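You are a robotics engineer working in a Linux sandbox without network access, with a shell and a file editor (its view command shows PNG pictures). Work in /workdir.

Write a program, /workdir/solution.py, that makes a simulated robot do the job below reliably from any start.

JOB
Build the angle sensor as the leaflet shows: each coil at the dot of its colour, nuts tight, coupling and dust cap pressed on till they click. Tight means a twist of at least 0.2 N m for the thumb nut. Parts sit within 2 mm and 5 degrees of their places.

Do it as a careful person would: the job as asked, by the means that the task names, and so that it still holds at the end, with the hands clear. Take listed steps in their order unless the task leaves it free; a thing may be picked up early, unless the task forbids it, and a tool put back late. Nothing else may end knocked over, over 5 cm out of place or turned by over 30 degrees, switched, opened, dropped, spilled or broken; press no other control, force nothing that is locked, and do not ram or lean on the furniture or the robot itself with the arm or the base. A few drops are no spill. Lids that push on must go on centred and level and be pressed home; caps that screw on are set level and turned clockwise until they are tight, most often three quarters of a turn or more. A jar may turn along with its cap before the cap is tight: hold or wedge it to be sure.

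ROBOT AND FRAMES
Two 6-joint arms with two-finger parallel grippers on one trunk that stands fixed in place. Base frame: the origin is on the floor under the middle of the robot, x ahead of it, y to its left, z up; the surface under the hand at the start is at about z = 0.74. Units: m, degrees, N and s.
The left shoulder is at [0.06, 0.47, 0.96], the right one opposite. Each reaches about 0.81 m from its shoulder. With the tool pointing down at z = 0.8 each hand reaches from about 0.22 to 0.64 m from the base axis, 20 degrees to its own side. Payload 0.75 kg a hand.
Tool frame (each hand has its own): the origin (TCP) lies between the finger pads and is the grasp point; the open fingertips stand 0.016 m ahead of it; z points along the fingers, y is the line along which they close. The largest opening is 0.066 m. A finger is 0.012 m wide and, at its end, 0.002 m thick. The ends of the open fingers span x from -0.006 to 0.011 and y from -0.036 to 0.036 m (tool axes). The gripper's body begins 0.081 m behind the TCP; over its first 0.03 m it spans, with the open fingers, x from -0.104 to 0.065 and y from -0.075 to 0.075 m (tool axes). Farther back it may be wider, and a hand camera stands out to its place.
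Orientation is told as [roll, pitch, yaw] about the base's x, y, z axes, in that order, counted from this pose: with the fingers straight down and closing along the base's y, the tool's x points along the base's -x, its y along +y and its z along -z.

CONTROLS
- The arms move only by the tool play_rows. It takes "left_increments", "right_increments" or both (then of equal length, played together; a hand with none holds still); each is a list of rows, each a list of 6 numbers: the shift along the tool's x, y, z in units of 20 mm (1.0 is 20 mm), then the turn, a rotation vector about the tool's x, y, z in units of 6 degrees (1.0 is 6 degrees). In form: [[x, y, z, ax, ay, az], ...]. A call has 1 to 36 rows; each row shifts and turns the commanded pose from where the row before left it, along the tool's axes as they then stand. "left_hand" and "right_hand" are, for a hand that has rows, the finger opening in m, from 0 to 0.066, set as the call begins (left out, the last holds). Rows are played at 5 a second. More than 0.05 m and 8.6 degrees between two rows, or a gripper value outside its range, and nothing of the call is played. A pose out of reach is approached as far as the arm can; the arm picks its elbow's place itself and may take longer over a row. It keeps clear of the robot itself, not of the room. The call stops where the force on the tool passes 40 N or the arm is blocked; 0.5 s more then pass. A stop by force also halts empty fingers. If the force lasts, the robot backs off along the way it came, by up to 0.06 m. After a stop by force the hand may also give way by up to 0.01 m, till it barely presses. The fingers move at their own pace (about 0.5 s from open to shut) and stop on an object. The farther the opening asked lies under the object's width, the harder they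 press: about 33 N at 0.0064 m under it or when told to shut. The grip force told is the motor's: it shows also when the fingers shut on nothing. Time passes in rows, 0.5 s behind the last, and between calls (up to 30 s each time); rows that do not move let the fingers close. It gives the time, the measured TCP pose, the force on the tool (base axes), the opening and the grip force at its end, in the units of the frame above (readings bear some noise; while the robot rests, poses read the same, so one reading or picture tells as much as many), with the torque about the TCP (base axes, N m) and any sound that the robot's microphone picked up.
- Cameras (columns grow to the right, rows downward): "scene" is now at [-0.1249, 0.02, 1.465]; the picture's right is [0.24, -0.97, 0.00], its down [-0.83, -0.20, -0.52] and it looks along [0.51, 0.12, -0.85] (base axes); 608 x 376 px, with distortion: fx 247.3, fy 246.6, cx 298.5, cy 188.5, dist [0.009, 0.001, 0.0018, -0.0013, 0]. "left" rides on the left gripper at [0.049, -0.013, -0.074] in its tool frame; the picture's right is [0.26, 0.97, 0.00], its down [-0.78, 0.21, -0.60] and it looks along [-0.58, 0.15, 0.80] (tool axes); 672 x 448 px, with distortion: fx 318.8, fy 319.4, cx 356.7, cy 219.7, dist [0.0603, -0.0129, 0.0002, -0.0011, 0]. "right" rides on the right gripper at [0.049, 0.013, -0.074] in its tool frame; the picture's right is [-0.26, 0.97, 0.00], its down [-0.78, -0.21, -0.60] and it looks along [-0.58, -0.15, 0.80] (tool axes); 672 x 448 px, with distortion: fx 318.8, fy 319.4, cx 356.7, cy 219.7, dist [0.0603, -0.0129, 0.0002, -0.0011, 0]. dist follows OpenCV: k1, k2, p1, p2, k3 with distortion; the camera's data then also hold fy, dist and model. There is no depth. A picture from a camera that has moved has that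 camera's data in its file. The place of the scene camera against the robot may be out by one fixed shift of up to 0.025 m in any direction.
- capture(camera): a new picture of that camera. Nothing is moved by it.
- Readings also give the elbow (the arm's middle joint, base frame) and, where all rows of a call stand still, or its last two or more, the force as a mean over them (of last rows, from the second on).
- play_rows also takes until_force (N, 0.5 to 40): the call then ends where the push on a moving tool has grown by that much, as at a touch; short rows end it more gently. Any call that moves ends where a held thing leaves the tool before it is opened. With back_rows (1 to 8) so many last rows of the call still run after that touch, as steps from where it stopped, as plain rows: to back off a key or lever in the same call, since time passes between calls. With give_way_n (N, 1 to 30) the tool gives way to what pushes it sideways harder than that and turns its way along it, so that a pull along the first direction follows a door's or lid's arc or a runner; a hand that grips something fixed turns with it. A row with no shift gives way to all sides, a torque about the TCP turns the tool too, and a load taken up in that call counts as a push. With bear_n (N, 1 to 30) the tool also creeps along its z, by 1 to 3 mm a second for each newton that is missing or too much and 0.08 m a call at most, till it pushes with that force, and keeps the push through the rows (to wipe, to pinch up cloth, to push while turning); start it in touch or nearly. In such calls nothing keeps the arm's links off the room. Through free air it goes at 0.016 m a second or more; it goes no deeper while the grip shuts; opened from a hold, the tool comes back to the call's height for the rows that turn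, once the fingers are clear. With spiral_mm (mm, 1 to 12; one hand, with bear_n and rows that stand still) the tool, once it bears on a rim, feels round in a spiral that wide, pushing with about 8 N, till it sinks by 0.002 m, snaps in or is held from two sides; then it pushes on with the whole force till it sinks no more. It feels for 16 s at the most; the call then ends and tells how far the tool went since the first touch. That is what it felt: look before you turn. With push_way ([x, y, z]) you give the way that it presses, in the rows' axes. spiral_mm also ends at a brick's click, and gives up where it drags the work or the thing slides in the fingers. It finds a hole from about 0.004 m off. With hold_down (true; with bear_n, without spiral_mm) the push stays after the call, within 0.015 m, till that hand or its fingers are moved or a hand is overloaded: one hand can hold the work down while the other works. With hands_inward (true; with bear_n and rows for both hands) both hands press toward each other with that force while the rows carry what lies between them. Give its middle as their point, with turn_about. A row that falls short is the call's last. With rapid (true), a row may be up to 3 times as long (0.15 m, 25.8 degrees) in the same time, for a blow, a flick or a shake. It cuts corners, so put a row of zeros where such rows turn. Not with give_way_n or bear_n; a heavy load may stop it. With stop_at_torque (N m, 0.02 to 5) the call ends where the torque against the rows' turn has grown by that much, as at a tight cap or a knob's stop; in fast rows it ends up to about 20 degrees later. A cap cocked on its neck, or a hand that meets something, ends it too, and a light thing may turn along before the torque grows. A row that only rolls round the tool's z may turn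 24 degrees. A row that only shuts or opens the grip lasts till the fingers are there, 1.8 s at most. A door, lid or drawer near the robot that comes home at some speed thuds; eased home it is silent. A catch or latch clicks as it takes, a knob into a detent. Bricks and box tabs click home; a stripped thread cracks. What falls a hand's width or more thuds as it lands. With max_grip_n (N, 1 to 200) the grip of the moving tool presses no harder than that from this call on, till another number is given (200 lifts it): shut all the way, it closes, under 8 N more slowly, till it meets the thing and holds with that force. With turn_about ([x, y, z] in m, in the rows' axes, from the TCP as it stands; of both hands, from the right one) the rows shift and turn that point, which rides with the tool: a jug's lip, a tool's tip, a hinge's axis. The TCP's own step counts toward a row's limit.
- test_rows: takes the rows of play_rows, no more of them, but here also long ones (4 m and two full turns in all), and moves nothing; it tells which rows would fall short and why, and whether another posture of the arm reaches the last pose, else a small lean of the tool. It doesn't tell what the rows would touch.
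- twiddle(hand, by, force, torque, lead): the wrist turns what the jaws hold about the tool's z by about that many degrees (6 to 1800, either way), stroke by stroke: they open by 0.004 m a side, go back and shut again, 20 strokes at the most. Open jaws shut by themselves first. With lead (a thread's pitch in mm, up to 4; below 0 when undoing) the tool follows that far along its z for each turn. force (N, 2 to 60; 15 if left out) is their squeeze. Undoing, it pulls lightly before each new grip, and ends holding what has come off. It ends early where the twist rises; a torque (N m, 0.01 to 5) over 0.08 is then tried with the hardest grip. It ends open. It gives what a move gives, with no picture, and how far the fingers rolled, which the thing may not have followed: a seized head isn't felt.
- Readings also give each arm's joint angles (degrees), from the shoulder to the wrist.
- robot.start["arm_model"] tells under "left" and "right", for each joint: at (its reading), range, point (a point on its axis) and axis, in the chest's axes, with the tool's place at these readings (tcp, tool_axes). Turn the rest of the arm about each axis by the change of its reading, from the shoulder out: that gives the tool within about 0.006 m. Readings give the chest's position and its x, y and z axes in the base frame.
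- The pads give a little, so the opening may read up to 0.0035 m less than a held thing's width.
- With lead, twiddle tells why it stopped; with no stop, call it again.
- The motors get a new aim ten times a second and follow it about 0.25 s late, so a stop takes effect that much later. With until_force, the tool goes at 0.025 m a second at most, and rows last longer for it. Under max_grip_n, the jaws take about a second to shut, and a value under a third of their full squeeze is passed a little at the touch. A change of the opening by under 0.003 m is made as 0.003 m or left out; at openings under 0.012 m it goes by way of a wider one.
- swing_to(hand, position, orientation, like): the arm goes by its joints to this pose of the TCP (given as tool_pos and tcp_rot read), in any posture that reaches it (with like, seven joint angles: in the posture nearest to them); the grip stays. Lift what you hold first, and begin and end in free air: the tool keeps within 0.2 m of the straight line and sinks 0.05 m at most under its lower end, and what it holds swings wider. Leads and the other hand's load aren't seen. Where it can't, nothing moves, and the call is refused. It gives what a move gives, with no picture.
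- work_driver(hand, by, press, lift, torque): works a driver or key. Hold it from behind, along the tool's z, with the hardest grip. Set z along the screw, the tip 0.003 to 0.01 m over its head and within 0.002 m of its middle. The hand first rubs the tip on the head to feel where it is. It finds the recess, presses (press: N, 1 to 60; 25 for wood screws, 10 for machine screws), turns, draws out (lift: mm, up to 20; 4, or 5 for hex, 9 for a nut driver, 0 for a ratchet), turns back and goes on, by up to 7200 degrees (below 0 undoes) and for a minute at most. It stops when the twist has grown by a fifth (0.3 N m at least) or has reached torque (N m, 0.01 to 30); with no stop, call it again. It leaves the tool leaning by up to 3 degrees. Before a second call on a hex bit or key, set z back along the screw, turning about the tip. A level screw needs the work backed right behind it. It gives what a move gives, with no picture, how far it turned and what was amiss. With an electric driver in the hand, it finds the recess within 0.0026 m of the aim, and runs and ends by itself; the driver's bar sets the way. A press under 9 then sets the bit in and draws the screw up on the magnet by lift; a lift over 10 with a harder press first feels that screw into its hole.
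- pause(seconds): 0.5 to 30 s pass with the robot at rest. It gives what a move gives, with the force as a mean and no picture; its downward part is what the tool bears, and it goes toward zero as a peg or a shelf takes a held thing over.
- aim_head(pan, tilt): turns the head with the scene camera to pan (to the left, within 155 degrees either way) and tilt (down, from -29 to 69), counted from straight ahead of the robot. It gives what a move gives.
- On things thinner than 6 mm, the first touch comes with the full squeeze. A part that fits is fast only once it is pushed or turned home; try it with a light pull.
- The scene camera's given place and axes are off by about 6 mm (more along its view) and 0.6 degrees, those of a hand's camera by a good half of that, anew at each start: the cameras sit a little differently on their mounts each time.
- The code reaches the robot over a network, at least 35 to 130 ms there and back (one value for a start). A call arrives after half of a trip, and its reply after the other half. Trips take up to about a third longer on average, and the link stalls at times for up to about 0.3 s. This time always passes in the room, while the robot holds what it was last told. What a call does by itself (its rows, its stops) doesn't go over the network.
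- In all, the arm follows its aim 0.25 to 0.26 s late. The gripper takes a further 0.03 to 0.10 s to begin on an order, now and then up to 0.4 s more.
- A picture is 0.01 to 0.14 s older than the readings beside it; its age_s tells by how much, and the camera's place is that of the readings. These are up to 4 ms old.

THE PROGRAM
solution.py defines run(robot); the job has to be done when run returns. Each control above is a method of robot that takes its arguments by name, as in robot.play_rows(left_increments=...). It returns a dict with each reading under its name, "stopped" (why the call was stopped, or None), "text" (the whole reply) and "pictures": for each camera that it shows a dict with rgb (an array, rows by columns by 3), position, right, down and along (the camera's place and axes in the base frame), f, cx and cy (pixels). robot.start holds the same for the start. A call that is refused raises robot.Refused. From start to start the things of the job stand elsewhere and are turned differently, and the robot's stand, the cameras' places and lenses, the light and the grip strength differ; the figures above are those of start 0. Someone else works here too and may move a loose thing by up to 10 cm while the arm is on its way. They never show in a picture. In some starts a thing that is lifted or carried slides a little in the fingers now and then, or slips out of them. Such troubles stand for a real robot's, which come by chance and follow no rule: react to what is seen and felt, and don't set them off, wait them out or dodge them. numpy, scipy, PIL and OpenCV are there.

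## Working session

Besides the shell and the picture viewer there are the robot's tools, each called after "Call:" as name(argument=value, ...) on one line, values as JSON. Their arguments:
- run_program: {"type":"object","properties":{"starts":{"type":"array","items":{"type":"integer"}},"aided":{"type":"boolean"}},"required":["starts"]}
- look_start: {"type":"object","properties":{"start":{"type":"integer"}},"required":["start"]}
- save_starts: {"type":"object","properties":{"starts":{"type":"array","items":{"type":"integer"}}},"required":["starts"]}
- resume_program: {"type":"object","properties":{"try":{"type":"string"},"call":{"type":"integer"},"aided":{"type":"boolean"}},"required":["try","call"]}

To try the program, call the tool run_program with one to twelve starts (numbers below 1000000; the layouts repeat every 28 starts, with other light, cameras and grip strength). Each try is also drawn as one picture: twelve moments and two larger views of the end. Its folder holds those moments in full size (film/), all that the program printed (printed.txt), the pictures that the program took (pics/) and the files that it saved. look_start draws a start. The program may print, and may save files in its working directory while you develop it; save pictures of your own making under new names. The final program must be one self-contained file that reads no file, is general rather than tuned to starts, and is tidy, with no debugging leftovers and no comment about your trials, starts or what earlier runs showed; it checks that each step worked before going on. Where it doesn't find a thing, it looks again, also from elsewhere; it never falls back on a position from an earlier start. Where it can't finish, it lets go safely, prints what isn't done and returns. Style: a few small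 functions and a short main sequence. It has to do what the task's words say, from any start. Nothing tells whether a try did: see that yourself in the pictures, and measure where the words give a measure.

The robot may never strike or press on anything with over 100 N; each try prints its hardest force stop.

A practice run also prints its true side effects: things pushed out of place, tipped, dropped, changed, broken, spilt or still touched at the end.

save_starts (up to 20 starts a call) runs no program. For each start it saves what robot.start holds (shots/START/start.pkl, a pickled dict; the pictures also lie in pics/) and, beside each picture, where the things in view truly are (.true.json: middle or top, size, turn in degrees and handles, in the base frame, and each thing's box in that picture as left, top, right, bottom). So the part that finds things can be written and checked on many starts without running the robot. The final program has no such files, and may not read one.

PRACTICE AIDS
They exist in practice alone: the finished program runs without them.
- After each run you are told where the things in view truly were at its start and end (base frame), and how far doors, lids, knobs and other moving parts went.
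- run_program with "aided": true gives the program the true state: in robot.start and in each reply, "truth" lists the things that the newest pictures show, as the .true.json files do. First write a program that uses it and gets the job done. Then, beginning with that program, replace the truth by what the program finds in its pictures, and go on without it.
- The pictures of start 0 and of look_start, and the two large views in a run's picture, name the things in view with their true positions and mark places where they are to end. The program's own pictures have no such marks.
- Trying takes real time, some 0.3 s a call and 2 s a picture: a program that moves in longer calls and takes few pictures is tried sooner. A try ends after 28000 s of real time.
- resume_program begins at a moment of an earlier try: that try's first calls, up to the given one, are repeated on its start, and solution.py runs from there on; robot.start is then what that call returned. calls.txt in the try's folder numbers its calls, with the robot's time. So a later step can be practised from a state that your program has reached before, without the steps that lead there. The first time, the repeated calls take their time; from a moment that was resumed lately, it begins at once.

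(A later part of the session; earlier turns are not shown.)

```bash
cd /workdir && cat src/g_plan.py src/h_hand.py
```

```text
# ---------------------------------------------------------------- choosing grasps

TILTS = np.r_[-165:-60:15, -60:60:5, 60:181:15] * DEG
HEADINGS = np.arange(0, 360, 7.5) * DEG
SLACK, LIFT = 4 * MM, 0.05
REGRASP, AWKWARD = 2.5, 12.0
ANCHORS = [(0.28, 0), (0.38, 0)] + [(x, way * y) for way in (1, -1) for x, y in ((0.33, 0.14), (0.33, 0.33), (0.47, 0.25))]
Move = namedtuple("Move", "part arm hold place")


def backed(tools, distance):
    """The tool drawn back half along its fingers and half upward."""
    out = np.array(tools)
    out[..., :3, 3] += distance * unit(UP - out[..., :3, 2])
    return out


def lifted(tools, height):
    out = np.array(tools)
    out[..., 2, 3] += height
    return out


@functools.cache
def holds(kind):
    """Tool poses in the part's frame, by tilt and heading, and which of them keep the hand off the rest of the part."""
    tilt, heading = (g.ravel() for g in np.meshgrid(TILTS, HEADINGS, indexing="ij"))
    axes = tool_axes(heading, tilt)
    lean = np.clip(tilt / (40 * DEG), -1, 1) * (abs(tilt) < 61 * DEG) * (not kind.long)
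    pinch = np.c_[4 + 2 * lean, 0 * lean, 12.8 - 0.5 * abs(lean)] * MM
    tools = stack(kind.grip - (axes @ pinch[..., None])[..., 0], axes).reshape(len(TILTS), -1, 4, 4)
    cloud = gripper_points(1, kind.width + 2 * SLACK)
    return tools, np.array([kind.shape.gap(carry(tool, cloud)).min() > MM for tool in tools[:, 0]])


def gap_cost(gap):
    return np.exp(np.minimum((2 - gap / MM) / 1.5, 6))


def reach_costs(arm, tools, lift, weight):
    """How awkward tool poses are for the joints, and how far they lean."""
    costs = np.full(tools.shape[:-2], np.inf)
    steep = tools[..., 2, 2] < -0.49
    if steep.any():
        some = tools[steep]
        room = np.min([arm.room(way) for way in (lifted(some, -2 * MM), backed(some, 0.05), lifted(some, lift))], 0)
        lean, strain = 1 + some[:, 2, 2], 1.5 * np.exp(-abs(room) / (2.5 * DEG)) + 5 * (room < 0)
        costs[steep] = np.where(room > -DEG, strain + weight * lean * (1 + 3 * lean), np.inf)
    return costs


def crowding(bench, arm, part, tools, lift):
    """How near the open hand comes to other things in these poses, on its way there and lifted from there."""
    near, wide = (gripper_points(arm.side, opening) for opening in (part.kind.width + 2 * SLACK, OPEN))
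    ways = [(tools, near), (backed(tools, 0.02), near[::2]), (backed(tools, 0.05), wide[::3]),
            (lifted(tools, lift / 2), near[::3]), (lifted(tools, lift), near[::5])]
    return gap_cost(np.min([bench.clearance(way, cloud, [part], 0.01) for way, cloud in ways], 0))


def hand_costs(bench, arm, part, tools, lift):
    costs = reach_costs(arm, tools, lift, 2)
    good = np.isfinite(costs)
    if good.any():
        costs[good] += crowding(bench, arm, part, tools[good], lift)
    return costs


class Station:
    """A pose in which a part is taken up or put down, and what each hold of each arm costs there.
    At first only the table is allowed for. The hand must be able to swing round the part by arc."""

    def __init__(self, bench, part, place, lift=LIFT, weight=2, arc=0.0):
        options, free = holds(part.kind)
        self.part, self.place, self.lift, self.arc, self.tools = part, place, lift, arc, place @ options
        self.reach = np.array([reach_costs(arm, self.tools, lift, weight) for arm in bench.arms])
        self.reach[:, ~free] = np.inf
        good = np.isfinite(self.reach).any(0)
        cloud = gripper_points(1, part.kind.width + 2 * SLACK)
        self.costs, self.checked = self.reach.copy(), [False, False]
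        self.costs[:, good] += gap_cost((self.tools[good, 2, :3] @ cloud.T).min(1, initial=1) + self.tools[good, 2, 3] - TABLE)
        self.sum_up()

    def check(self, bench, index):
        good = self.costs[index] < AWKWARD
        if good.any():
            self.costs[index][good] = self.reach[index][good] + crowding(bench, bench.arms[index], self.part, self.tools[good], self.lift)
        self.checked[index] = True
        self.sum_up()

    def sum_up(self):
        """A round part can be put down with any heading, so that only the tilt of a hold counts for it."""
        costs = maximum_filter1d(np.where(self.costs < AWKWARD, self.costs, 1e3), 1 + int(self.arc / HEADINGS[1]), mode="wrap")
        costs = costs + 0.3 * (TILTS < 0)[:, None]
        self.summary = (costs if self.part.kind.keyed else costs.min(2, keepdims=True)).astype(np.float32)


def shut_in(bench, part):
    """Whether the part lies where the finished sensor would leave the hands little room to take it."""
    if part.middle[0] < bench.base[0, 3]:
        return False
    later = copy.copy(bench)
    later.sensor = bench.sensor.joined(PLATE.shape, 40 * MM * UP).joined(SHAFT.shape, MM * UP)
    station = Station(later, part, part.pose)
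    for index in range(len(bench.arms)):
        station.check(later, index)
    return station.summary.min() > 4


def stances(part):
    """The poses that the part may be taken to have."""
    over = part.pose @ pose([0, 0, part.kind.height], rot_y(np.pi))
    return [place for place in [part.pose] + [over] * part.kind.flips if place[2, 2] > -0.5 or not part.kind.flips]


def free_spots(bench, part):
    """Places on the bare mat with room for the part and the fingers."""
    free = bench.bare & bench.top
    for other in bench.parts:
        if other is not part:
            free &= ~footprint(other, 0.004)
    room = cv2.distanceTransform(free.astype(np.uint8), cv2.DIST_L2, 5) * CHART.pitch
    spots = []
    for anchor in ANCHORS:
        merit = np.minimum(room, part.shape.size + 0.025) - 0.12 * np.linalg.norm(CHART.xy - anchor, axis=-1)
        cell = np.unravel_index(np.where(room > part.shape.size + 0.004, merit, -1).argmax(), room.shape)
        if room[cell] > part.shape.size + 0.004 and all(np.linalg.norm(CHART.xy[cell] - spot) > 0.03 for spot in spots):
            spots.append(CHART.xy[cell])
    return spots


def rests(bench, part, lying):
    """Poses in which the part can be set down on the mat: upright, and on its side if asked for."""
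    kind, yaws = part.kind, np.arange(0, 360, 30) * DEG
    ways = [pose(axes=rot_z(yaw)) for yaw in (yaws if kind.keyed else yaws[:1])]
    if lying and not kind.keyed:
        ways += [pose(kind.lying * UP, rot_z(yaw) @ rot_y(np.pi / 2)) @ pose(-kind.shape.middle) for yaw in yaws]
    return [shifted(way, np.r_[spot, TABLE]) for spot in free_spots(bench, part) for way in ways]


def easiest_route(bench, goal, starts, between, regrasp):
    """The cost of the easiest way from any start to the goal, and its first move."""
    stations = [goal] + starts + between
    while True:
        costs = np.array([station.summary.ravel() for station in stations])
        links = np.array([(costs + row).min(1) for row in costs]) + regrasp
        links[1:1 + len(starts)] = 1e4
        total, onward = dijkstra(links, indices=0, return_predecessors=True)
        path = [1 + np.argmin(total[1:1 + len(starts)])]
        if total[path[0]] > 500:
            return np.inf, None
        while path[-1]:
            path.append(onward[path[-1]])
        legs = [(stations[a], stations[b], np.unravel_index((costs[a] + costs[b]).argmin(), goal.summary.shape))
                for a, b in zip(path, path[1:])]
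        unchecked = [(station, way[0]) for a, b, way in legs for station in (a, b) if not station.checked[way[0]]]
        if not unchecked:
            break
        unchecked[0][0].check(bench, unchecked[0][1])
    start, end, (arm, tilt, heading) = legs[0]
    if not start.part.kind.keyed:
        heading = start.costs[arm, tilt].argmin()
    note("route", start.part.kind.name, len(legs), bench.arms[arm].name, total[path[0]] - regrasp, TILTS[tilt] / DEG, start.costs[arm, tilt, heading], end.summary[arm, tilt].min())
    return total[path[0]] - regrasp, (start, arm, inv(start.place) @ start.tools[tilt, heading], None if end is goal else end.place)


def plan(bench, parts, goal, regrasp):
    """The next move that brings one of these parts nearer the goal; its place is None if it leads to the goal."""
    starts = [Station(bench, part, place, bench.headroom(part.pose)) for part in parts for place in stances(part)]
    cost, first = easiest_route(bench, goal, starts, [], regrasp)
    if cost > regrasp + 1:
        lying = any(start.place[2, 2] < 0.7 for start in starts)
        between = [Station(bench, parts[0], place) for place in rests(bench, parts[0], lying)]
        cost, first = easiest_route(bench, goal, starts, between, regrasp)
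    if first is None:
        return None
    start, arm, hold, place = first
    start.part.pose = start.place
    return Move(start.part, bench.arms[arm], hold, place)


def turns_about(bench, grip, place, lift):
    """The place turned about the part's axis in even steps, and what it costs to bring the held part to each."""
    yaws = np.arange(0, 360, 360 if grip.part.kind.keyed else 4) * DEG
    places = np.array([place @ pose(axes=rot_z(yaw)) for yaw in yaws])
    return places, hand_costs(bench, grip.arm, grip.part, places @ grip.hold, lift)


def pressing_pose(bench, arm, part, point, opening):
    """The cost of the squarest way to set the fingertips on a point, the tool's pose and the spot that touches."""
    tilt, heading = (g.ravel() for g in np.meshgrid(np.arange(-50, 51, 5) * DEG, HEADINGS))
    axes, tips = tool_axes(heading, tilt), (np.outer(np.sign(tilt), [5, 0, 0]) + [4, 0, 15.6]) * MM
    tools = stack(point - (axes @ tips[..., None])[..., 0], axes)
    costs = reach_costs(arm, tools, 0.03, 5) + 0.05 * np.linalg.norm(axes - arm.tool[:3, :3], axis=(1, 2))
    good = np.isfinite(costs)
    if good.any():
        near, wide = (gripper_points(arm.side, width) for width in (opening, OPEN))
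        ways = [(tools[good], near), (lifted(tools[good], 0.01), near[::2]), (backed(tools[good], 0.05), wide[::3])]
        costs[good] += gap_cost(np.min([bench.clearance(way, cloud, [part], 0.01) for way, cloud in ways], 0) - MM)
    best = costs.argmin()
    return costs[best], tools[best], tips[best]


# ---------------------------------------------------------------- taking parts up and setting them down

class Grip:
    """A part in a hand; hold is the tool's pose in the part's frame."""

    def __init__(self, arm, part, hold):
        self.arm, self.part, self.hold = arm, part, hold

    def on_tool(self, points):
        return carry(inv(self.hold), points)

    def look(self, others=()):
        """Sees how the part truly sits; it swivels most easily about the line between the fingers."""
        view = self.arm.look()
        tool, kind = view.camera @ inv(self.arm.mount), self.part.kind
        guess = tool @ inv(self.hold)
        pivot = carry(guess, kind.grip)
        spread = spread_of([2, 0.6, 2], [1.5, 6, 2], tool[:3, :3], guess[:3, 3] - pivot)
        best = Fit(guess, 0.0, 0, None)
        for swivel in (0, 12, -12, 25, -25, 45, -45):
            start = pose(pivot, turn(tool[:3, 1] * swivel * DEG)) @ pose(-pivot) @ guess
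            fit = search_shape(view, kind.shape, start, spread, others, reach=18, reaches=(8, 6, 4, 3, 2, 2, 1.5))
            best = fit if fit.score > best.score + 0.05 * (swivel != 0) else best
            if best.score > 0.6 * kind.clarity:
                break
        log("held", view, self.arm, fit=best, kind=kind.name)
        note_fit("held", best, inv(self.hold), inv(tool) @ best.pose)
        if best.score < 0.3:
            raise Mishap("the %s does not show between the fingers" % kind.name)
        self.hold, self.part.pose = inv(best.pose) @ tool, best.pose
        return view


def close_look(bench, view, part):
    """The pose of a loose part as a near picture shows it, or None if it is not there."""
    kind, others = part.kind, bench.things([part])
    lever = part.pose[:3, 3] - part.middle
    place = search_shape(view, kind.shape, part.pose, spread_of([3, 3, 2], [4, 4, 5], lever=lever), others, 16, 3, (6, 4, 3, 2, 2, 1.5)).pose
    score = agreement([view], kind, place, others)
    if score < SURE:
        floor = TABLE if not on_fixture(bench, part.middle) else kind.shape.lowest(part.pose)
        score, place = max((score + 0.05, place), recognise([view], kind, part.middle[:2], floor, others), key=lambda f: f[0])
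    log("loose", view, None, fit=Fit(place, score, 0, None), kind=kind.name)
    note_fit("loose", Fit(place, score, 0, None), part.pose, place)
    if score < 0.4:
        return None
    if place[2, 2] > np.cos(3 * DEG) and abs(place[2, 3] - TABLE) < 2.5 * MM:
        upright = pose(np.r_[place[:2, 3], TABLE], rot_z(yaw_of(place)))
        place = fit_shape([view], kind.shape, upright, spread_of([2, 2, 0.2], [0.3, 0.3, 3]), others, (4, 3, 2, 1.5)).pose
    return place


def approach(bench, move):
    """Brings the open hand near the part and looks at it; tells whether it lies as was thought."""
    part, arm = move.part, move.arm
    bench.make_way(arm)
    bench.travel(arm, backed(part.pose @ move.hold, 0.05), opening=OPEN)
    place = close_look(bench, arm.look(), part)
    if place is None:
        bench.parts.remove(part)
        bench.doubted.append((part.kind, part.middle))
        search(bench, part.middle)
        return False
    change = step_between(part.pose @ move.hold, place @ move.hold)
    part.pose = place
    return np.linalg.norm(change[:3]) < 5 * MM and np.linalg.norm(change[3:]) < 7 * DEG


def mark_obstacle(bench, arm, clear_of):
    """Notes that something stands under the fingertips."""
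    for way in (1, -1):
        tip = carry(arm.tool, [0.004, way * (arm.width / 2 + 0.002), 0.015])
        cells = (np.linalg.norm(CHART.xy - tip[:2], axis=-1) < 0.005) & ~footprint(clear_of, 0.001)
        bench.relief[cells] = np.maximum(bench.relief[cells], tip[2])


def close_on(bench, move):
    """Lowers the open fingers round the part and shuts them."""
    part, arm, kind = move.part, move.arm, move.part.kind
    tool, pinch = part.pose @ move.hold, carry(inv(move.hold), [kind.grip])

    def miss():
        return np.linalg.norm(carry(arm.tool, pinch) - carry(tool, pinch))

    arm.go(backed(tool, 0.02), opening=kind.width + 2 * SLACK, max_grip_n=60)
    arm.settle(backed(tool, 0.02), pinch, 1.2 * MM, 2 * MM)
    blocked = arm.move(tool, 5 * MM) or miss() > 6.5 * MM
    if not blocked:
        arm.learn()
        arm.settle(tool, pinch, 1.2 * MM, 1.0 * MM, 3)
    if blocked or miss() > 3.5 * MM:
        mark_obstacle(bench, arm, part)
        raise Mishap("something is in the way of the fingers")
    arm.grip(0)
    note("gripped", arm.width / MM, (carry(arm.tool, pinch) - carry(tool, pinch))[0] / MM, "q3", arm.joints[2] / DEG)
    if abs(arm.width + MM - kind.width) > 3 * MM:
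        arm.grip(kind.width + 2 * SLACK)
        raise Mishap("the fingers did not close on the " + kind.name)
    held = inv(arm.tool) @ part.pose
    return Grip(arm, part, inv(shifted(held, carry(held, kind.grip) * [0, -1, 0])))


def take(bench, move):
    """Picks the part up and looks how it sits between the fingers; one that sits fast on the sensor is left there."""
    part, arm = move.part, move.arm
    grip = close_on(bench, move)
    bench.hold(grip)
    if on_fixture(bench, part.middle) and not arm.comes_free():
        release(bench)
    else:
        arm.go(lifted(part.pose @ move.hold, bench.headroom(part.pose)))
        grip.look()
    return grip


def release(bench):
    """Opens the hand without disturbing what it holds, and backs off."""
    if bench.grip:
        arm, part, here = bench.grip.arm, bench.grip.part, bench.grip.arm.tool
        part.pose = here @ inv(bench.grip.hold)
        arm.relax()
        arm.grip(part.kind.width + 2 * SLACK)
        bench.grip = None
        bench.parts.append(part)
        arm.go(backed(here, 0.05))


def set_down(bench, grip, places):
    """Puts the held part on the mat, in the first of these poses that is easy, or else in the easiest."""
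    arm, best = grip.arm, (AWKWARD, None)
    for place in places:
        turns, costs = turns_about(bench, grip, place, LIFT)
        best = min(best, (costs.min(), turns[costs.argmin()]), key=lambda option: option[0])
        if best[0] < 3:
            break
    place = best[1]
    if place is None:
        raise Mishap("there is no place to put the %s down" % grip.part.kind.name)
    bench.travel(arm, lifted(place @ grip.hold, LIFT))
    grip.look()
    tool, middle = place @ grip.hold, grip.on_tool([grip.part.shape.middle])
    arm.go(lifted(tool, 6 * MM))
    arm.settle(lifted(tool, 6 * MM), middle, 2 * MM, 1 * MM)
    arm.follow([lifted(tool, 3 * MM), tool, arm.leaning(tool, 1.5 * MM), arm.leaning(tool, 2.5 * MM)])
    release(bench)
    grip.part.pose = place


def choose(bench, kind, goal, regrasp):
    """The next move for a part of this kind: one that is astray on the sensor comes first, then one it would shut in."""
    parts = [part for part in bench.parts if part.kind is kind]
    parts = [part for part in parts if on_fixture(bench, part.middle)] or parts
    for group in ([part for part in parts if len(parts) > 1 and shut_in(bench, part)], parts):
        move = group and plan(bench, group, goal(Part(kind, np.eye(4))), regrasp)
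        if move:
            return move
    return None


def fetch(bench, kind, goal):
    """Gets a part of this kind into a hand with a hold that suits the goal, regrasping on the mat as needed.
    A bearing that already sticks in its seat is not lifted, as the sensor would come along."""
    regrasp, searches = REGRASP, 0
    for _ in range(12):
        move = choose(bench, kind, goal, regrasp)
        if move is None:
            if searches == 2:
                break
            bench.parts = [part for part in bench.parts if part.kind is not kind]
            search(bench)
            searches += 1
        elif approach(bench, move):
            if kind is BEARING and np.linalg.norm(move.part.middle[:2] - bench.base[:2, 3]) < 3 * MM:
                return Grip(move.arm, move.part, move.hold)
            grip = take(bench, move)
            if move.place is None or not bench.grip:
                return grip
            set_down(bench, grip, itertools.chain([move.place], rests(bench, move.part, move.place[2, 2] < 0.7)))
            regrasp += 0.5
    raise Mishap("no %s was found that can be taken" % kind.name)


def recover(bench):
    """Gets the hands clear after a mishap; what is still held is put aside and what fell is looked for."""
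    grip, spot = bench.grip, bench.grip and bench.grip.arm.tool[:3, 3]
    if grip and on_fixture(bench, spot) and not grip.arm.comes_free():
        return release(bench)
    for arm in bench.arms:
        if arm.tool[2, 3] < BASE_TOP + 0.13:
            arm.relax()
            rising = [lifted(arm.tool, height) for height in np.arange(0.01, BASE_TOP + 0.14 - arm.tool[2, 3], 0.01)]
            arm.glide([tool for tool in rising if arm.room(tool) > -2 * DEG] or [arm.tool])
    if grip and grip.arm.width > 0.3 * grip.part.kind.width:
        set_down(bench, grip, rests(bench, grip.part, True))
    elif grip:
        bench.grip = None
        bench.doubted.append((grip.part.kind, spot))
        search(bench, spot)
```

```bash
cd /workdir && cat src/i_build.py
```

```text
# ---------------------------------------------------------------- fitting parts to the sensor

GOLDEN_ANGLE = 137.5


class Seat:
    """A part's place in the sensor (mm). The part meets what guides it at gate above that place, and the
    fingers can take it down to short above it. begin gets it onto its guide and finish gets it home."""

    def __init__(self, kind, at, height, gate, begin, finish, short=0.0):
        self.kind, self.pose, self.gate, self.short = kind, pose(np.r_[at, height] * MM), gate * MM, short * MM
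        self.begin, self.finish = begin, finish
        self.holes = np.array([hole + (0,) for hole in (RODS if kind.keyed else [(0, 0)])]) * MM


def search_offset(count):
    """The next point of a widening spiral, along and across the line of sight; depth is seen less well."""
    return np.array(polar(0.6 * MM * np.sqrt(max(count - 2, 0)), GOLDEN_ANGLE * count)) * [1.5, 0.9]


def sensor_in(bench, view, others):
    """The sensor's pose as this picture has it, which takes out what the calibration leaves.
    The bench follows where the sensor has plainly shifted on its fixture."""
    fit = fit_shape([view], bench.sensor, bench.base, spread_of(0.8, 0.15), others, reaches=(4, 3, 2, 1.5))
    if fit.score < 0.5:
        wider = search_shape(view, bench.sensor, bench.base, spread_of([1.5, 1.5, 1], 0.3), others, reach=12)
        fit = wider if wider.score > fit.score + 0.05 else fit
    if fit.score < 0.36 and fit.count > 250:
        turned = [search_shape(view, bench.sensor, bench.base @ pose(axes=rot_z(yaw * DEG)), spread_of([4, 4, 0.7], [0.3, 0.3, 3]),
                               others, 22, 3, (8, 6, 4, 3, 2, 2, 1.5)) for yaw in range(-16, 17, 4)]
        fit = max([fit] + [other for other in turned if other.score > fit.score + 0.12], key=lambda f: f.score)
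    log("sensor", view, None, fit=fit)
    note_fit("sensor", fit, bench.base, fit.pose)
    shift = step_between(bench.base, fit.pose) * [1, 1, 0, 0, 0, 1]
    if fit.score > 0.4 and fit.count > 250 and np.linalg.norm(shift * [1, 1, 0, 0, 0, 0.06]) > 1.7 * MM:
        note("!! BASE MOVED")
        bench.base = nudged(bench.base, 0.85 * shift)
    return fit.pose if fit.score > 0.3 else bench.base


def shaft_tip(bench):
    return carry(bench.shaft.pose, SHAFT.height * UP)


def sight_shaft(bench, arm):
    """Looks from above how the shaft leans in its one bearing."""
    tools = viewpoints(bench, arm, bench.base[:3, 3] + 0.05 * UP, (0.16, 0.2), margin=0.02)
    if len(tools):
        bench.travel(arm, tools[np.argmax(unit((tools @ arm.mount)[:, :3, 3] - bench.base[:3, 3])[:, 2])], opening=OPEN)
        view = arm.look()
        base = sensor_in(bench, view, [(SHAFT.shape, bench.shaft.pose)])
        upright = base @ pose(MM * UP)
        leans = [(0, 0)] + [polar(lean * DEG, heading) for lean in (3.5, 6.5) for heading in range(0, 360, 30)]
        fits = [fit_shape([view], SHAFT.shape, upright, spread_of([0.7, 0.7, 1], [5, 5, 0.1]), [(bench.sensor, base)],
                          start=nudged(upright, np.r_[0, 0, 0, lean, 0])) for lean in leans]
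        best = max(fits, key=lambda fit: fit.score)
        log("lean", view, arm, fit=best, kind=SHAFT.name)
        note_fit("lean", best, upright, best.pose)
        bench.shaft.pose = bench.base @ inv(base) @ best.pose


class Fitting:
    """A held part on its way into its seat."""

    def __init__(self, bench, grip, seat):
        self.bench, self.grip, self.arm, self.seat = bench, grip, grip.arm, seat
        self.headroom = bench.headroom(bench.base @ seat.pose)
        turns, costs = turns_about(bench, grip, lifted(bench.base @ seat.pose, seat.short), self.headroom)
        if costs.min() > 2 * AWKWARD:
            raise Mishap("the %s sits too far askew in the fingers" % seat.kind.name)
        index, self.span = easy_span(costs) if seat.kind is NUT else (costs.argmin(), None)
        self.place = lifted(inv(bench.base) @ turns[index], -seat.short)
        self.home, self.holes = bench.base @ self.place @ grip.hold, grip.on_tool(seat.holes)
        self.sight, self.arm.heard = None, ""

    def aim(self):
        """Looks at the part and the sensor together and sets home, the tool's pose with the part in its seat."""
        view = self.grip.look(self.bench.things())
        base = sensor_in(self.bench, view, [(self.grip.part.shape, self.grip.part.pose)])
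        self.home, self.holes = base @ self.place @ self.grip.hold, self.grip.on_tool(self.seat.holes)
        self.sight = unit((self.home[:3, 3] - view.camera[:3, 3]) * [1, 1, 0])
        note_truth(self.bench, self.grip, base)
        if self.arm.room(self.home) < -2 * DEG:
            raise Mishap("the %s has turned too far in the fingers" % self.seat.kind.name)

    def come_over(self, aside=np.zeros(3)):
        self.bench.travel(self.arm, shifted(self.home, aside + self.headroom * UP))

    def miss(self):
        """From the holes' places in the seat to where they are now."""
        return carry(self.arm.tool, self.holes) - carry(self.home, self.holes)

    def height(self):
        return self.miss()[:, 2].mean()

    def hover(self, height, aside=np.zeros(3)):
        """Rises or sinks to this height over the seat, aims afresh, and comes to rest there."""
        self.arm.goal = self.arm.joints
        self.arm.go(shifted(self.home, aside + (height + 2 * MM) * UP), 6 * MM)
        self.aim()
        self.arm.go(shifted(self.home, aside + height * UP), 3 * MM)
        self.arm.settle(shifted(self.home, aside + height * UP), self.holes, 1.2 * MM, 1.5 * MM, 3)

    def peck(self, height, offset, rise=5 * MM * UP, force=5, wiggle=1.3 * MM):
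        """Sets the part down at this height, shifted and turned by offset, and rubs it round a little.
        Returns how it is shifted and turned in the end."""
        arm, centre = self.arm, carry(self.home, self.holes).mean(0)

        def at(step):
            return pose(centre + np.r_[step[:2], height], rot_z(step[2])) @ pose(-centre) @ self.home

        def bearing_on(tool, share=1.0):
            light = min(force, 5) / 2
            return arm.leaning(arm.pressing(tool, self.holes.mean(0), share * (force - light)), share * light * MM)

        touch, twist = at(offset), DEG * self.seat.kind.keyed
        path = [shifted(touch, rise)] * 2 + [shifted(touch, rise * [1, 1, 0.5]), touch, bearing_on(touch, 0.5), bearing_on(touch)]
        rubs = [bearing_on(at(offset + np.r_[polar(wiggle, a), twist * np.sin(1.5 * a * DEG)])) for a in range(0, 451, 90) if wiggle]
        arm.goal = arm.joints
        arm.follow(path + rubs + path[-1:])
        return np.r_[self.miss().mean(0)[:2], turn_of(arm.tool[:3, :3] @ self.home[:3, :3].T)[2] * self.seat.kind.keyed]

    def feel_in(self, gate, depth=2.5 * MM, aside=np.zeros(3), force=5, fresh=True):
        """Pecks at the guide's mouth in a widening pattern till the part sinks in by depth."""
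        trim = np.zeros(3)
        for count in range(30):
            if count % 6 == 0 and (count or fresh):
                self.hover(gate + 5 * MM, aside)
                trim /= 2
            along, across = search_offset(count)
            wanted = along * self.sight + across * np.cross(UP, self.sight)
            wanted[2] = 0.15 * DEG * np.sqrt(count) * np.sin(2.0 * count) * self.seat.kind.keyed
            got = self.peck(gate, wanted + trim, 5 * MM * UP + aside, force)
            note_peck(self, count, got, gate)
            if self.height() < gate - depth:
                centre = carry(self.home, self.holes).mean(0)
                self.home = pose(centre + np.r_[got[:2], 0], rot_z(got[2])) @ pose(-centre) @ self.home
                return
            trim = np.clip(trim + 0.4 * (wanted - got), -3 * np.array([MM, MM, DEG]), 3 * np.array([MM, MM, DEG]))
        raise Mishap("the %s does not go in" % self.seat.kind.name)

    def lower(self):
        """Takes the part down along its guide, shaking it where it sticks."""
        arm = self.arm
        for attempt in range(6):
            before, arm.goal = self.height(), arm.joints
            end = lifted(self.home, max(before - 0.012, 0) if attempt or before < 0.02 else before / 2 - 0.005)
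            path = line_between(arm.tool, end, 3 * MM) + [arm.leaning(end, 3 * MM)]
            if attempt:
                path = [shifted(tool, np.r_[polar(1.2 * MM, 90 * k), 0]) for k, tool in enumerate(path + path[-1:] * 3)] + path[-1:]
            arm.follow(path)
            note("lower", self.miss().mean(0) / MM)
            if self.height() < 1.5 * MM or attempt and self.height() > before - 0.7 * MM:
                break

    def clicked(self):
        return "snap" in self.arm.heard or "click" in self.arm.heard

    def on_guide(self):
        """Whether the picture shows the part upright and in line with its seat."""
        self.aim()
        off = inv(self.home @ inv(self.grip.hold)) @ self.grip.part.pose
        return off[2, 2] > np.cos(9 * DEG) and np.linalg.norm(off[:2, 3]) < 4 * MM


def press_from_above(fitting, point, opening):
    """Presses on the part with the fingertips, harder and harder, till they have sunk to this point."""
    bench, seat = fitting.bench, fitting.seat
    ways = {arm: pressing_pose(bench, arm, fitting.grip.part, point, opening) for arm in bench.arms}
    arm = fitting.arm = min(ways, key=lambda a: ways[a][0] + (a is not fitting.arm))
    (_, tool, tip), over, height = ways[arm], seat.gate + 4 * MM, seat.short
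    bench.make_way(arm)
    bench.travel(arm, lifted(tool, over + 0.015), opening=opening)
    arm.go(lifted(tool, over))
    arm.settle(lifted(tool, over), [tip], 0.8 * MM, 2 * MM)
    arm.move(lifted(tool, height), 2 * MM)
    for force in (4, 8, 12, 16, 20, 24, 28, 32, 35):
        before, height = height, (carry(arm.tool, tip) - point)[2]
        note("press", force, (carry(arm.tool, tip) - point) / MM, arm.heard, arm.name[0], ways[arm][0], int(np.arccos(-tool[2, 2]) / DEG))
        if force > 20 and before - 0.3 * MM < height < 0.5 * MM:
            break
        end = arm.pressing(lifted(tool, height), tip, force)
        stuck = 20 <= force <= 28 and height > max(before - 0.5 * MM, MM) and seat.kind is BEARING
        rubs = [shifted(end, np.r_[polar(1.5 * MM, a), 0]) for a in range(0, 451, 90) if stuck]
        if arm.follow(line_between(tool_pose(arm.side, arm.goal), end, 3 * MM) + rubs + [end] * bool(rubs)):
            break
    arm.goal = arm.joints
    arm.move(lifted(tool, over))
    arm.go(backed(tool, 0.05))


def in_seat(fitting):
    """Lets the part go and looks whether it sits in its seat; if not, its pose is what the picture shows."""
    bench, arm, part, seat = fitting.bench, fitting.arm, fitting.grip.part, fitting.seat
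    release(bench)
    arm.grip(OPEN)
    view, shape = arm.look(), part.shape
    base = sensor_in(bench, view, [(shape, part.pose)])
    others, home = [(bench.sensor, base)], base @ seat.pose
    lean = 5 if part.kind is SHAFT else 0.5
    slant = 11 if seat.finish is in_seat and not part.kind.keyed else 4.25
    tilts = [np.r_[0, 0, 0, polar(tilt * DEG, heading), 0] for tilt, heading in [(0, 0)] + [(5, a) for a in range(0, 360, 60)]]
    seated = max((fit_shape([view], shape, home, spread_of([0.5, 0.5, 0.3], [lean, lean, 0.3]), others, (4, 3, 2, 1.5), nudged(home, tilt))
                  for tilt in tilts[:1 if lean < 1 else None]), key=lambda fit: fit.score)
    starts = [nudged(home, tilt) for tilt in tilts] + [lifted(home, z) for z in np.arange(0.004, seat.gate + 0.002, 0.004)] + [part.pose]
    free = max((fit_shape([view], shape, start, spread_of([0.7, 0.7, 3], [5, 5, 0.5]), others, (5, 3, 2, 1.5)) for start in starts),
               key=lambda fit: fit.score * min(1, fit.count / (0.6 * seated.count + 1)))
    log("seated", view, arm, fit=seated, free=tuple(free), kind=part.kind.name)
    note_seated(bench, part, seated, free, home)
    good = [fit for fit in (seated, free) if fit.score > max(0.4 * part.kind.clarity, 0.9 * free.score)
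            and -3 * MM < fit.pose[2, 3] - home[2, 3] < 1.5 * MM and fit.pose[2, 2] > np.cos(slant * DEG)]
    part.pose = bench.base @ inv(base) @ (good + [free])[0].pose
    return bool(good)


def slide_on(fitting):
    """Takes down a part that slides freely once it has found its guide."""
    seat, gate, aside = fitting.seat, fitting.seat.gate, np.zeros(3)
    if seat.kind.keyed:
        aside = pass_over_shaft(fitting)
    else:
        fitting.come_over()
    for _ in range(4):
        fitting.feel_in(gate, aside=aside)
        fitting.lower()
        if fitting.height() > seat.gate - 4.5 * MM:
            gate = fitting.height()
        elif fitting.on_guide():
            return
    raise Mishap("the %s does not slide on" % seat.kind.name)


def pass_over_shaft(fitting):
    """Takes the middle hole over the leaning shaft; returns how far aside the part must keep above its gate."""
    bench, arm = fitting.bench, fitting.arm
    lean = shaft_tip(bench) - carry(bench.base, fitting.seat.pose[:3, 3])
    tip, aside = lean[2] - fitting.seat.kind.shape.tubes[0, 2], lean * [1, 1, 0]
    fitting.come_over(aside)
    fitting.hover(lean[2] + 5 * MM, aside)
    if tip - 13 * MM > fitting.seat.gate + 5 * MM:
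        arm.go(shifted(fitting.home, 0.8 * aside + (tip - 14 * MM) * UP), 3 * MM)
        return np.zeros(3)
    arm.go(shifted(fitting.home, 0.8 * aside + (fitting.seat.gate + 7 * MM) * UP), 3 * MM)
    return 0.45 * aside


def set_into_base(fitting):
    """Feels the rim of the first bearing's seat and starts the bearing in it."""
    fitting.come_over()
    fitting.hover(fitting.seat.gate + 5 * MM)
    fitting.peck(fitting.seat.gate, np.r_[4.5 * MM * fitting.home[:2, 1], 0], wiggle=0)
    note("rim", fitting.height() / MM)
    fitting.feel_in(fitting.height(), 1.0 * MM, fresh=False)


def set_over_shaft(fitting):
    """Takes the second bearing over the shaft's tip and shoulder and starts it in the hub."""
    lean = shaft_tip(fitting.bench) - carry(fitting.bench.base, fitting.seat.pose[:3, 3])
    fitting.come_over(lean * [1, 1, 0])
    fitting.home = shifted(fitting.home, lean * [1, 1, 0])
    fitting.feel_in(lean[2], aside=lean * [1, 1, 0])
    fitting.arm.goal = fitting.arm.joints
    fitting.arm.move(lifted(fitting.home, 0.018), 3 * MM)
    fitting.aim()
    for force in (5, 8, 12, 16, 16, 20, 20, 24):
        fitting.peck(min(fitting.height(), 0.013), np.zeros(3), 2 * MM * UP, force)
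        note("shoulder", force, fitting.miss()[0] / MM)
        if fitting.height() < 0.009:
            break


def click_on(fitting):
    """Sets a part on its plug and bears down on it till it clicks."""
    arm = fitting.arm
    fitting.come_over()
    fitting.feel_in(fitting.seat.gate, 2 * MM, force=9)
    for force in (10, 15, 20, 24, 28):
        note("bear", force, fitting.miss()[0] / MM, arm.heard)
        if fitting.clicked() or arm.follow([arm.pressing(lifted(fitting.home, fitting.height()), fitting.holes[0], force)] * 3):
            break


def press_home(fitting):
    """Presses a part that sits on its guide till it is seen in its seat; if it is cocked, first on its high edge."""
    bench, part, kind = fitting.bench, fitting.grip.part, fitting.seat.kind
    pressed = fitting.clicked()
    for _ in range(6):
        if in_seat(fitting) and pressed:
            return True
        top = carry(bench.base @ fitting.seat.pose, kind.height * UP)
        if pressed and np.linalg.norm(part.middle[:2] - top[:2]) > 5 * MM:
            break
        if part.pose[2, 2] < np.cos(4.25 * DEG) and pressed:
            press_from_above(fitting, top - 0.4 * kind.width * unit(part.pose[:3, 2] * [1, 1, 0]), 0.0)
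        press_from_above(fitting, top, max(kind.width - 0.012, 0.012))
        pressed = True
    return False


# ---------------------------------------------------------------- the thumb nuts

PITCH, TURN = 1 * MM, 2 * np.pi
TIGHT = 0.2


def easy_span(costs):
    """The index of the easiest turn at which to start a nut, and the clockwise angles between which the hand can swing from there."""
    index = np.argmin(np.max([np.roll(costs, k) for k in range(16)], 0) + costs)
    easy = np.roll(costs, -index) < costs[index] + 2
    back, on = (len(list(itertools.takewhile(bool, way))) for way in (easy[1:26], easy[:-36:-1]))
    return index, np.array([-back, max(on, 10)]) * TURN / len(costs)


def sweep(fitting, start, end, height, offset=np.zeros(2), pace=7.5 * DEG):
    """The tool's poses as it goes round the nut; angles count clockwise from home."""
    centre = carry(fitting.home, fitting.holes[0])
    return [pose(centre + np.r_[offset, height], rot_z(-angle)) @ pose(-centre) @ fitting.home
            for angle in np.linspace(start, end, int(abs(end - start) / pace) + 2)]


def start_thread(fitting):
    """Sets the nut on its rod and turns it till a light pull no longer lifts it."""
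    arm, gate, arc = fitting.arm, fitting.seat.gate, fitting.span[1]
    note("arc", fitting.span / DEG)
    fitting.come_over()
    for count in range(10):
        fitting.hover(gate + 5 * MM)
        along, across = search_offset(count and 2 * count + 2)
        wanted, trim = along * fitting.sight + across * np.cross(UP, fitting.sight), np.zeros(3)
        for _ in range(4):
            got = fitting.peck(gate, wanted + trim, force=3, wiggle=0)
            note_peck(fitting, count, got, gate)
            if np.linalg.norm(got - wanted) < 0.5 * MM:
                break
            trim += 0.6 * (wanted - got)
        arm.follow([arm.pressing(tool, fitting.holes[0], 4) for tool in sweep(fitting, 0, arc, fitting.height(), (wanted + trim)[:2])])
        note_stroke(fitting, arc, False)
        if not arm.comes_free():
            return
        arm.glide(sweep(fitting, arc, 0, gate + 7 * MM))
    raise Mishap("the nut does not take the thread")


def regrip(fitting, height, pace):
    """Lets the nut go, goes back to the start of the stroke and takes it again."""
    arm, middle = fitting.arm, fitting.span.mean()
    angle = wrap(-yaw_of(arm.tool @ inv(fitting.home)) - middle) + middle
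    path = sweep(fitting, angle, fitting.span[0], height, pace=pace)
    arm.glide(path[:1] + path, opening=NUT.width + 2 * SLACK, rapid=True)
    note("  back", fitting.miss()[0] / MM, nut_truth(fitting))
    arm.settle(path[-1], fitting.holes, 1.8 * MM, 2.5 * MM)
    arm.grip(0)
    if abs(arm.width + MM - NUT.width) > 3 * MM:
        raise Mishap("the nut came off its rod")
    fitting.bench.hold(fitting.grip)


def tighten(fitting):
    """Runs the nut down stroke by stroke, at last in small steps, till the wrist feels that it is tight."""
    arm, thread = fitting.arm, TURN * fitting.seat.gate / PITCH
    pace = 22 * DEG / (1 + 1.5 * np.hypot(*fitting.home[:2, 2]))
    turned, twists = fitting.span[1], []
    arm.grip(NUT.width + 2 * SLACK)
    while turned < thread + 2.5 * TURN:
        angle, height = fitting.span[0], max(thread - turned, 0) * PITCH / TURN - 2 * MM
        regrip(fitting, height, pace)
        while angle < fitting.span[1]:
            end = min(angle + max(thread - turned, 12 * DEG), fitting.span[1])
            arm.follow(sweep(fitting, angle, end, height, pace=pace)[1:], rapid=True)
            angle, turned, twists = end, turned + end - angle, twists + [arm.twist]
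            note_stroke(fitting, turned, False)
            if np.sort(twists)[-2:].mean() > np.percentile(twists, 25) + 1.45 * TIGHT:
                return in_seat(fitting) or turned > thread - TURN
    return in_seat(fitting) and max(twists) > np.percentile(twists, 25) + TIGHT


# ---------------------------------------------------------------- the job

def seats(bench):
    """The seats in the leaflet's order; within a step, the hardest to reach comes first."""
    def far_first(step):
        def distance(seat):
            return min(np.linalg.norm(carry(bench.base, seat.pose[:3, 3]) - shoulder(arm.side)) for arm in bench.arms)
        return sorted(step, key=distance, reverse=True)

    coils = [COILS[max(COILS, key=lambda colour: votes[colour])] for votes in bench.dots]
    return [Seat(BEARING, (0, 0), 0, 5.8, set_into_base, press_home, short=4.5),
            *far_first(Seat(kind, at, 0, 25, slide_on, in_seat) for kind, at in zip(coils, CORES)),
            Seat(SHAFT, (0, 0), 1, 9, slide_on, in_seat),
            *far_first(Seat(SPACER, at, 0, 57.4, slide_on, in_seat) for at in RODS),
            Seat(BOARD, (0, 0), 38, 19.4, slide_on, in_seat),
            Seat(PLATE, (0, 0), 40, 17.4, slide_on, in_seat),
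            Seat(BEARING, (0, 0), 56, 10, set_over_shaft, press_home, short=4.5),
            *far_first(Seat(NUT, at, 52, 5.4, start_thread, tighten) for at in RODS),
            Seat(CAP, CONNECTOR, 54, 10, click_on, press_home),
            Seat(COUPLING, (0, 0), 70, 10, click_on, press_home)]


def add_to_sensor(bench, part, seat):
    bench.parts.remove(part)
    bench.fitted.append(seat.kind)
    if seat.kind is SHAFT:
        bench.shaft = part
        return
    bench.sensor = bench.sensor.joined(part.shape, seat.pose[:3, 3])
    if seat.begin is set_over_shaft:
        bench.sensor, bench.shaft = bench.sensor.joined(SHAFT.shape, MM * UP), None


def fit(bench, grip, seat):
    """Gets a part that is in the hand, or already fast on its guide, into its seat; tells whether it is."""
    fitting = Fitting(bench, grip, seat)
    try:
        if bench.grip:
            seat.begin(fitting)
        else:
            bench.travel(grip.arm, backed(fitting.home, 0.05))
    except Slip:
        if np.linalg.norm(fitting.miss().mean(0)) > seat.gate - 2 * MM:
            raise
    return seat.finish(fitting)


def install(bench, seat):
    """Fits one part, trying afresh after a mishap; tells whether it sits in its seat."""
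    def goal(part):
        place = lifted(bench.base @ seat.pose, seat.short)
        return Station(bench, part, place, bench.headroom(place), 5, 60 * DEG * (seat.kind is NUT))

    trouble = False
    for _ in range(8):
        try:
            if trouble:
                recover(bench)
            trouble = False
            if bench.shaft and seat.kind in (BOARD, PLATE, BEARING):
                sight_shaft(bench, min(bench.arms, key=lambda arm: np.linalg.norm(arm.tool[:3, 3] - bench.base[:3, 3])))
            grip = fetch(bench, seat.kind, goal)
            if fit(bench, grip, seat):
                add_to_sensor(bench, grip.part, seat)
                return True
            print("The %s is not in its seat yet." % seat.kind.name)
        except Mishap as mishap:
            print("Trying again:", mishap)
            trouble = True
    return False
```

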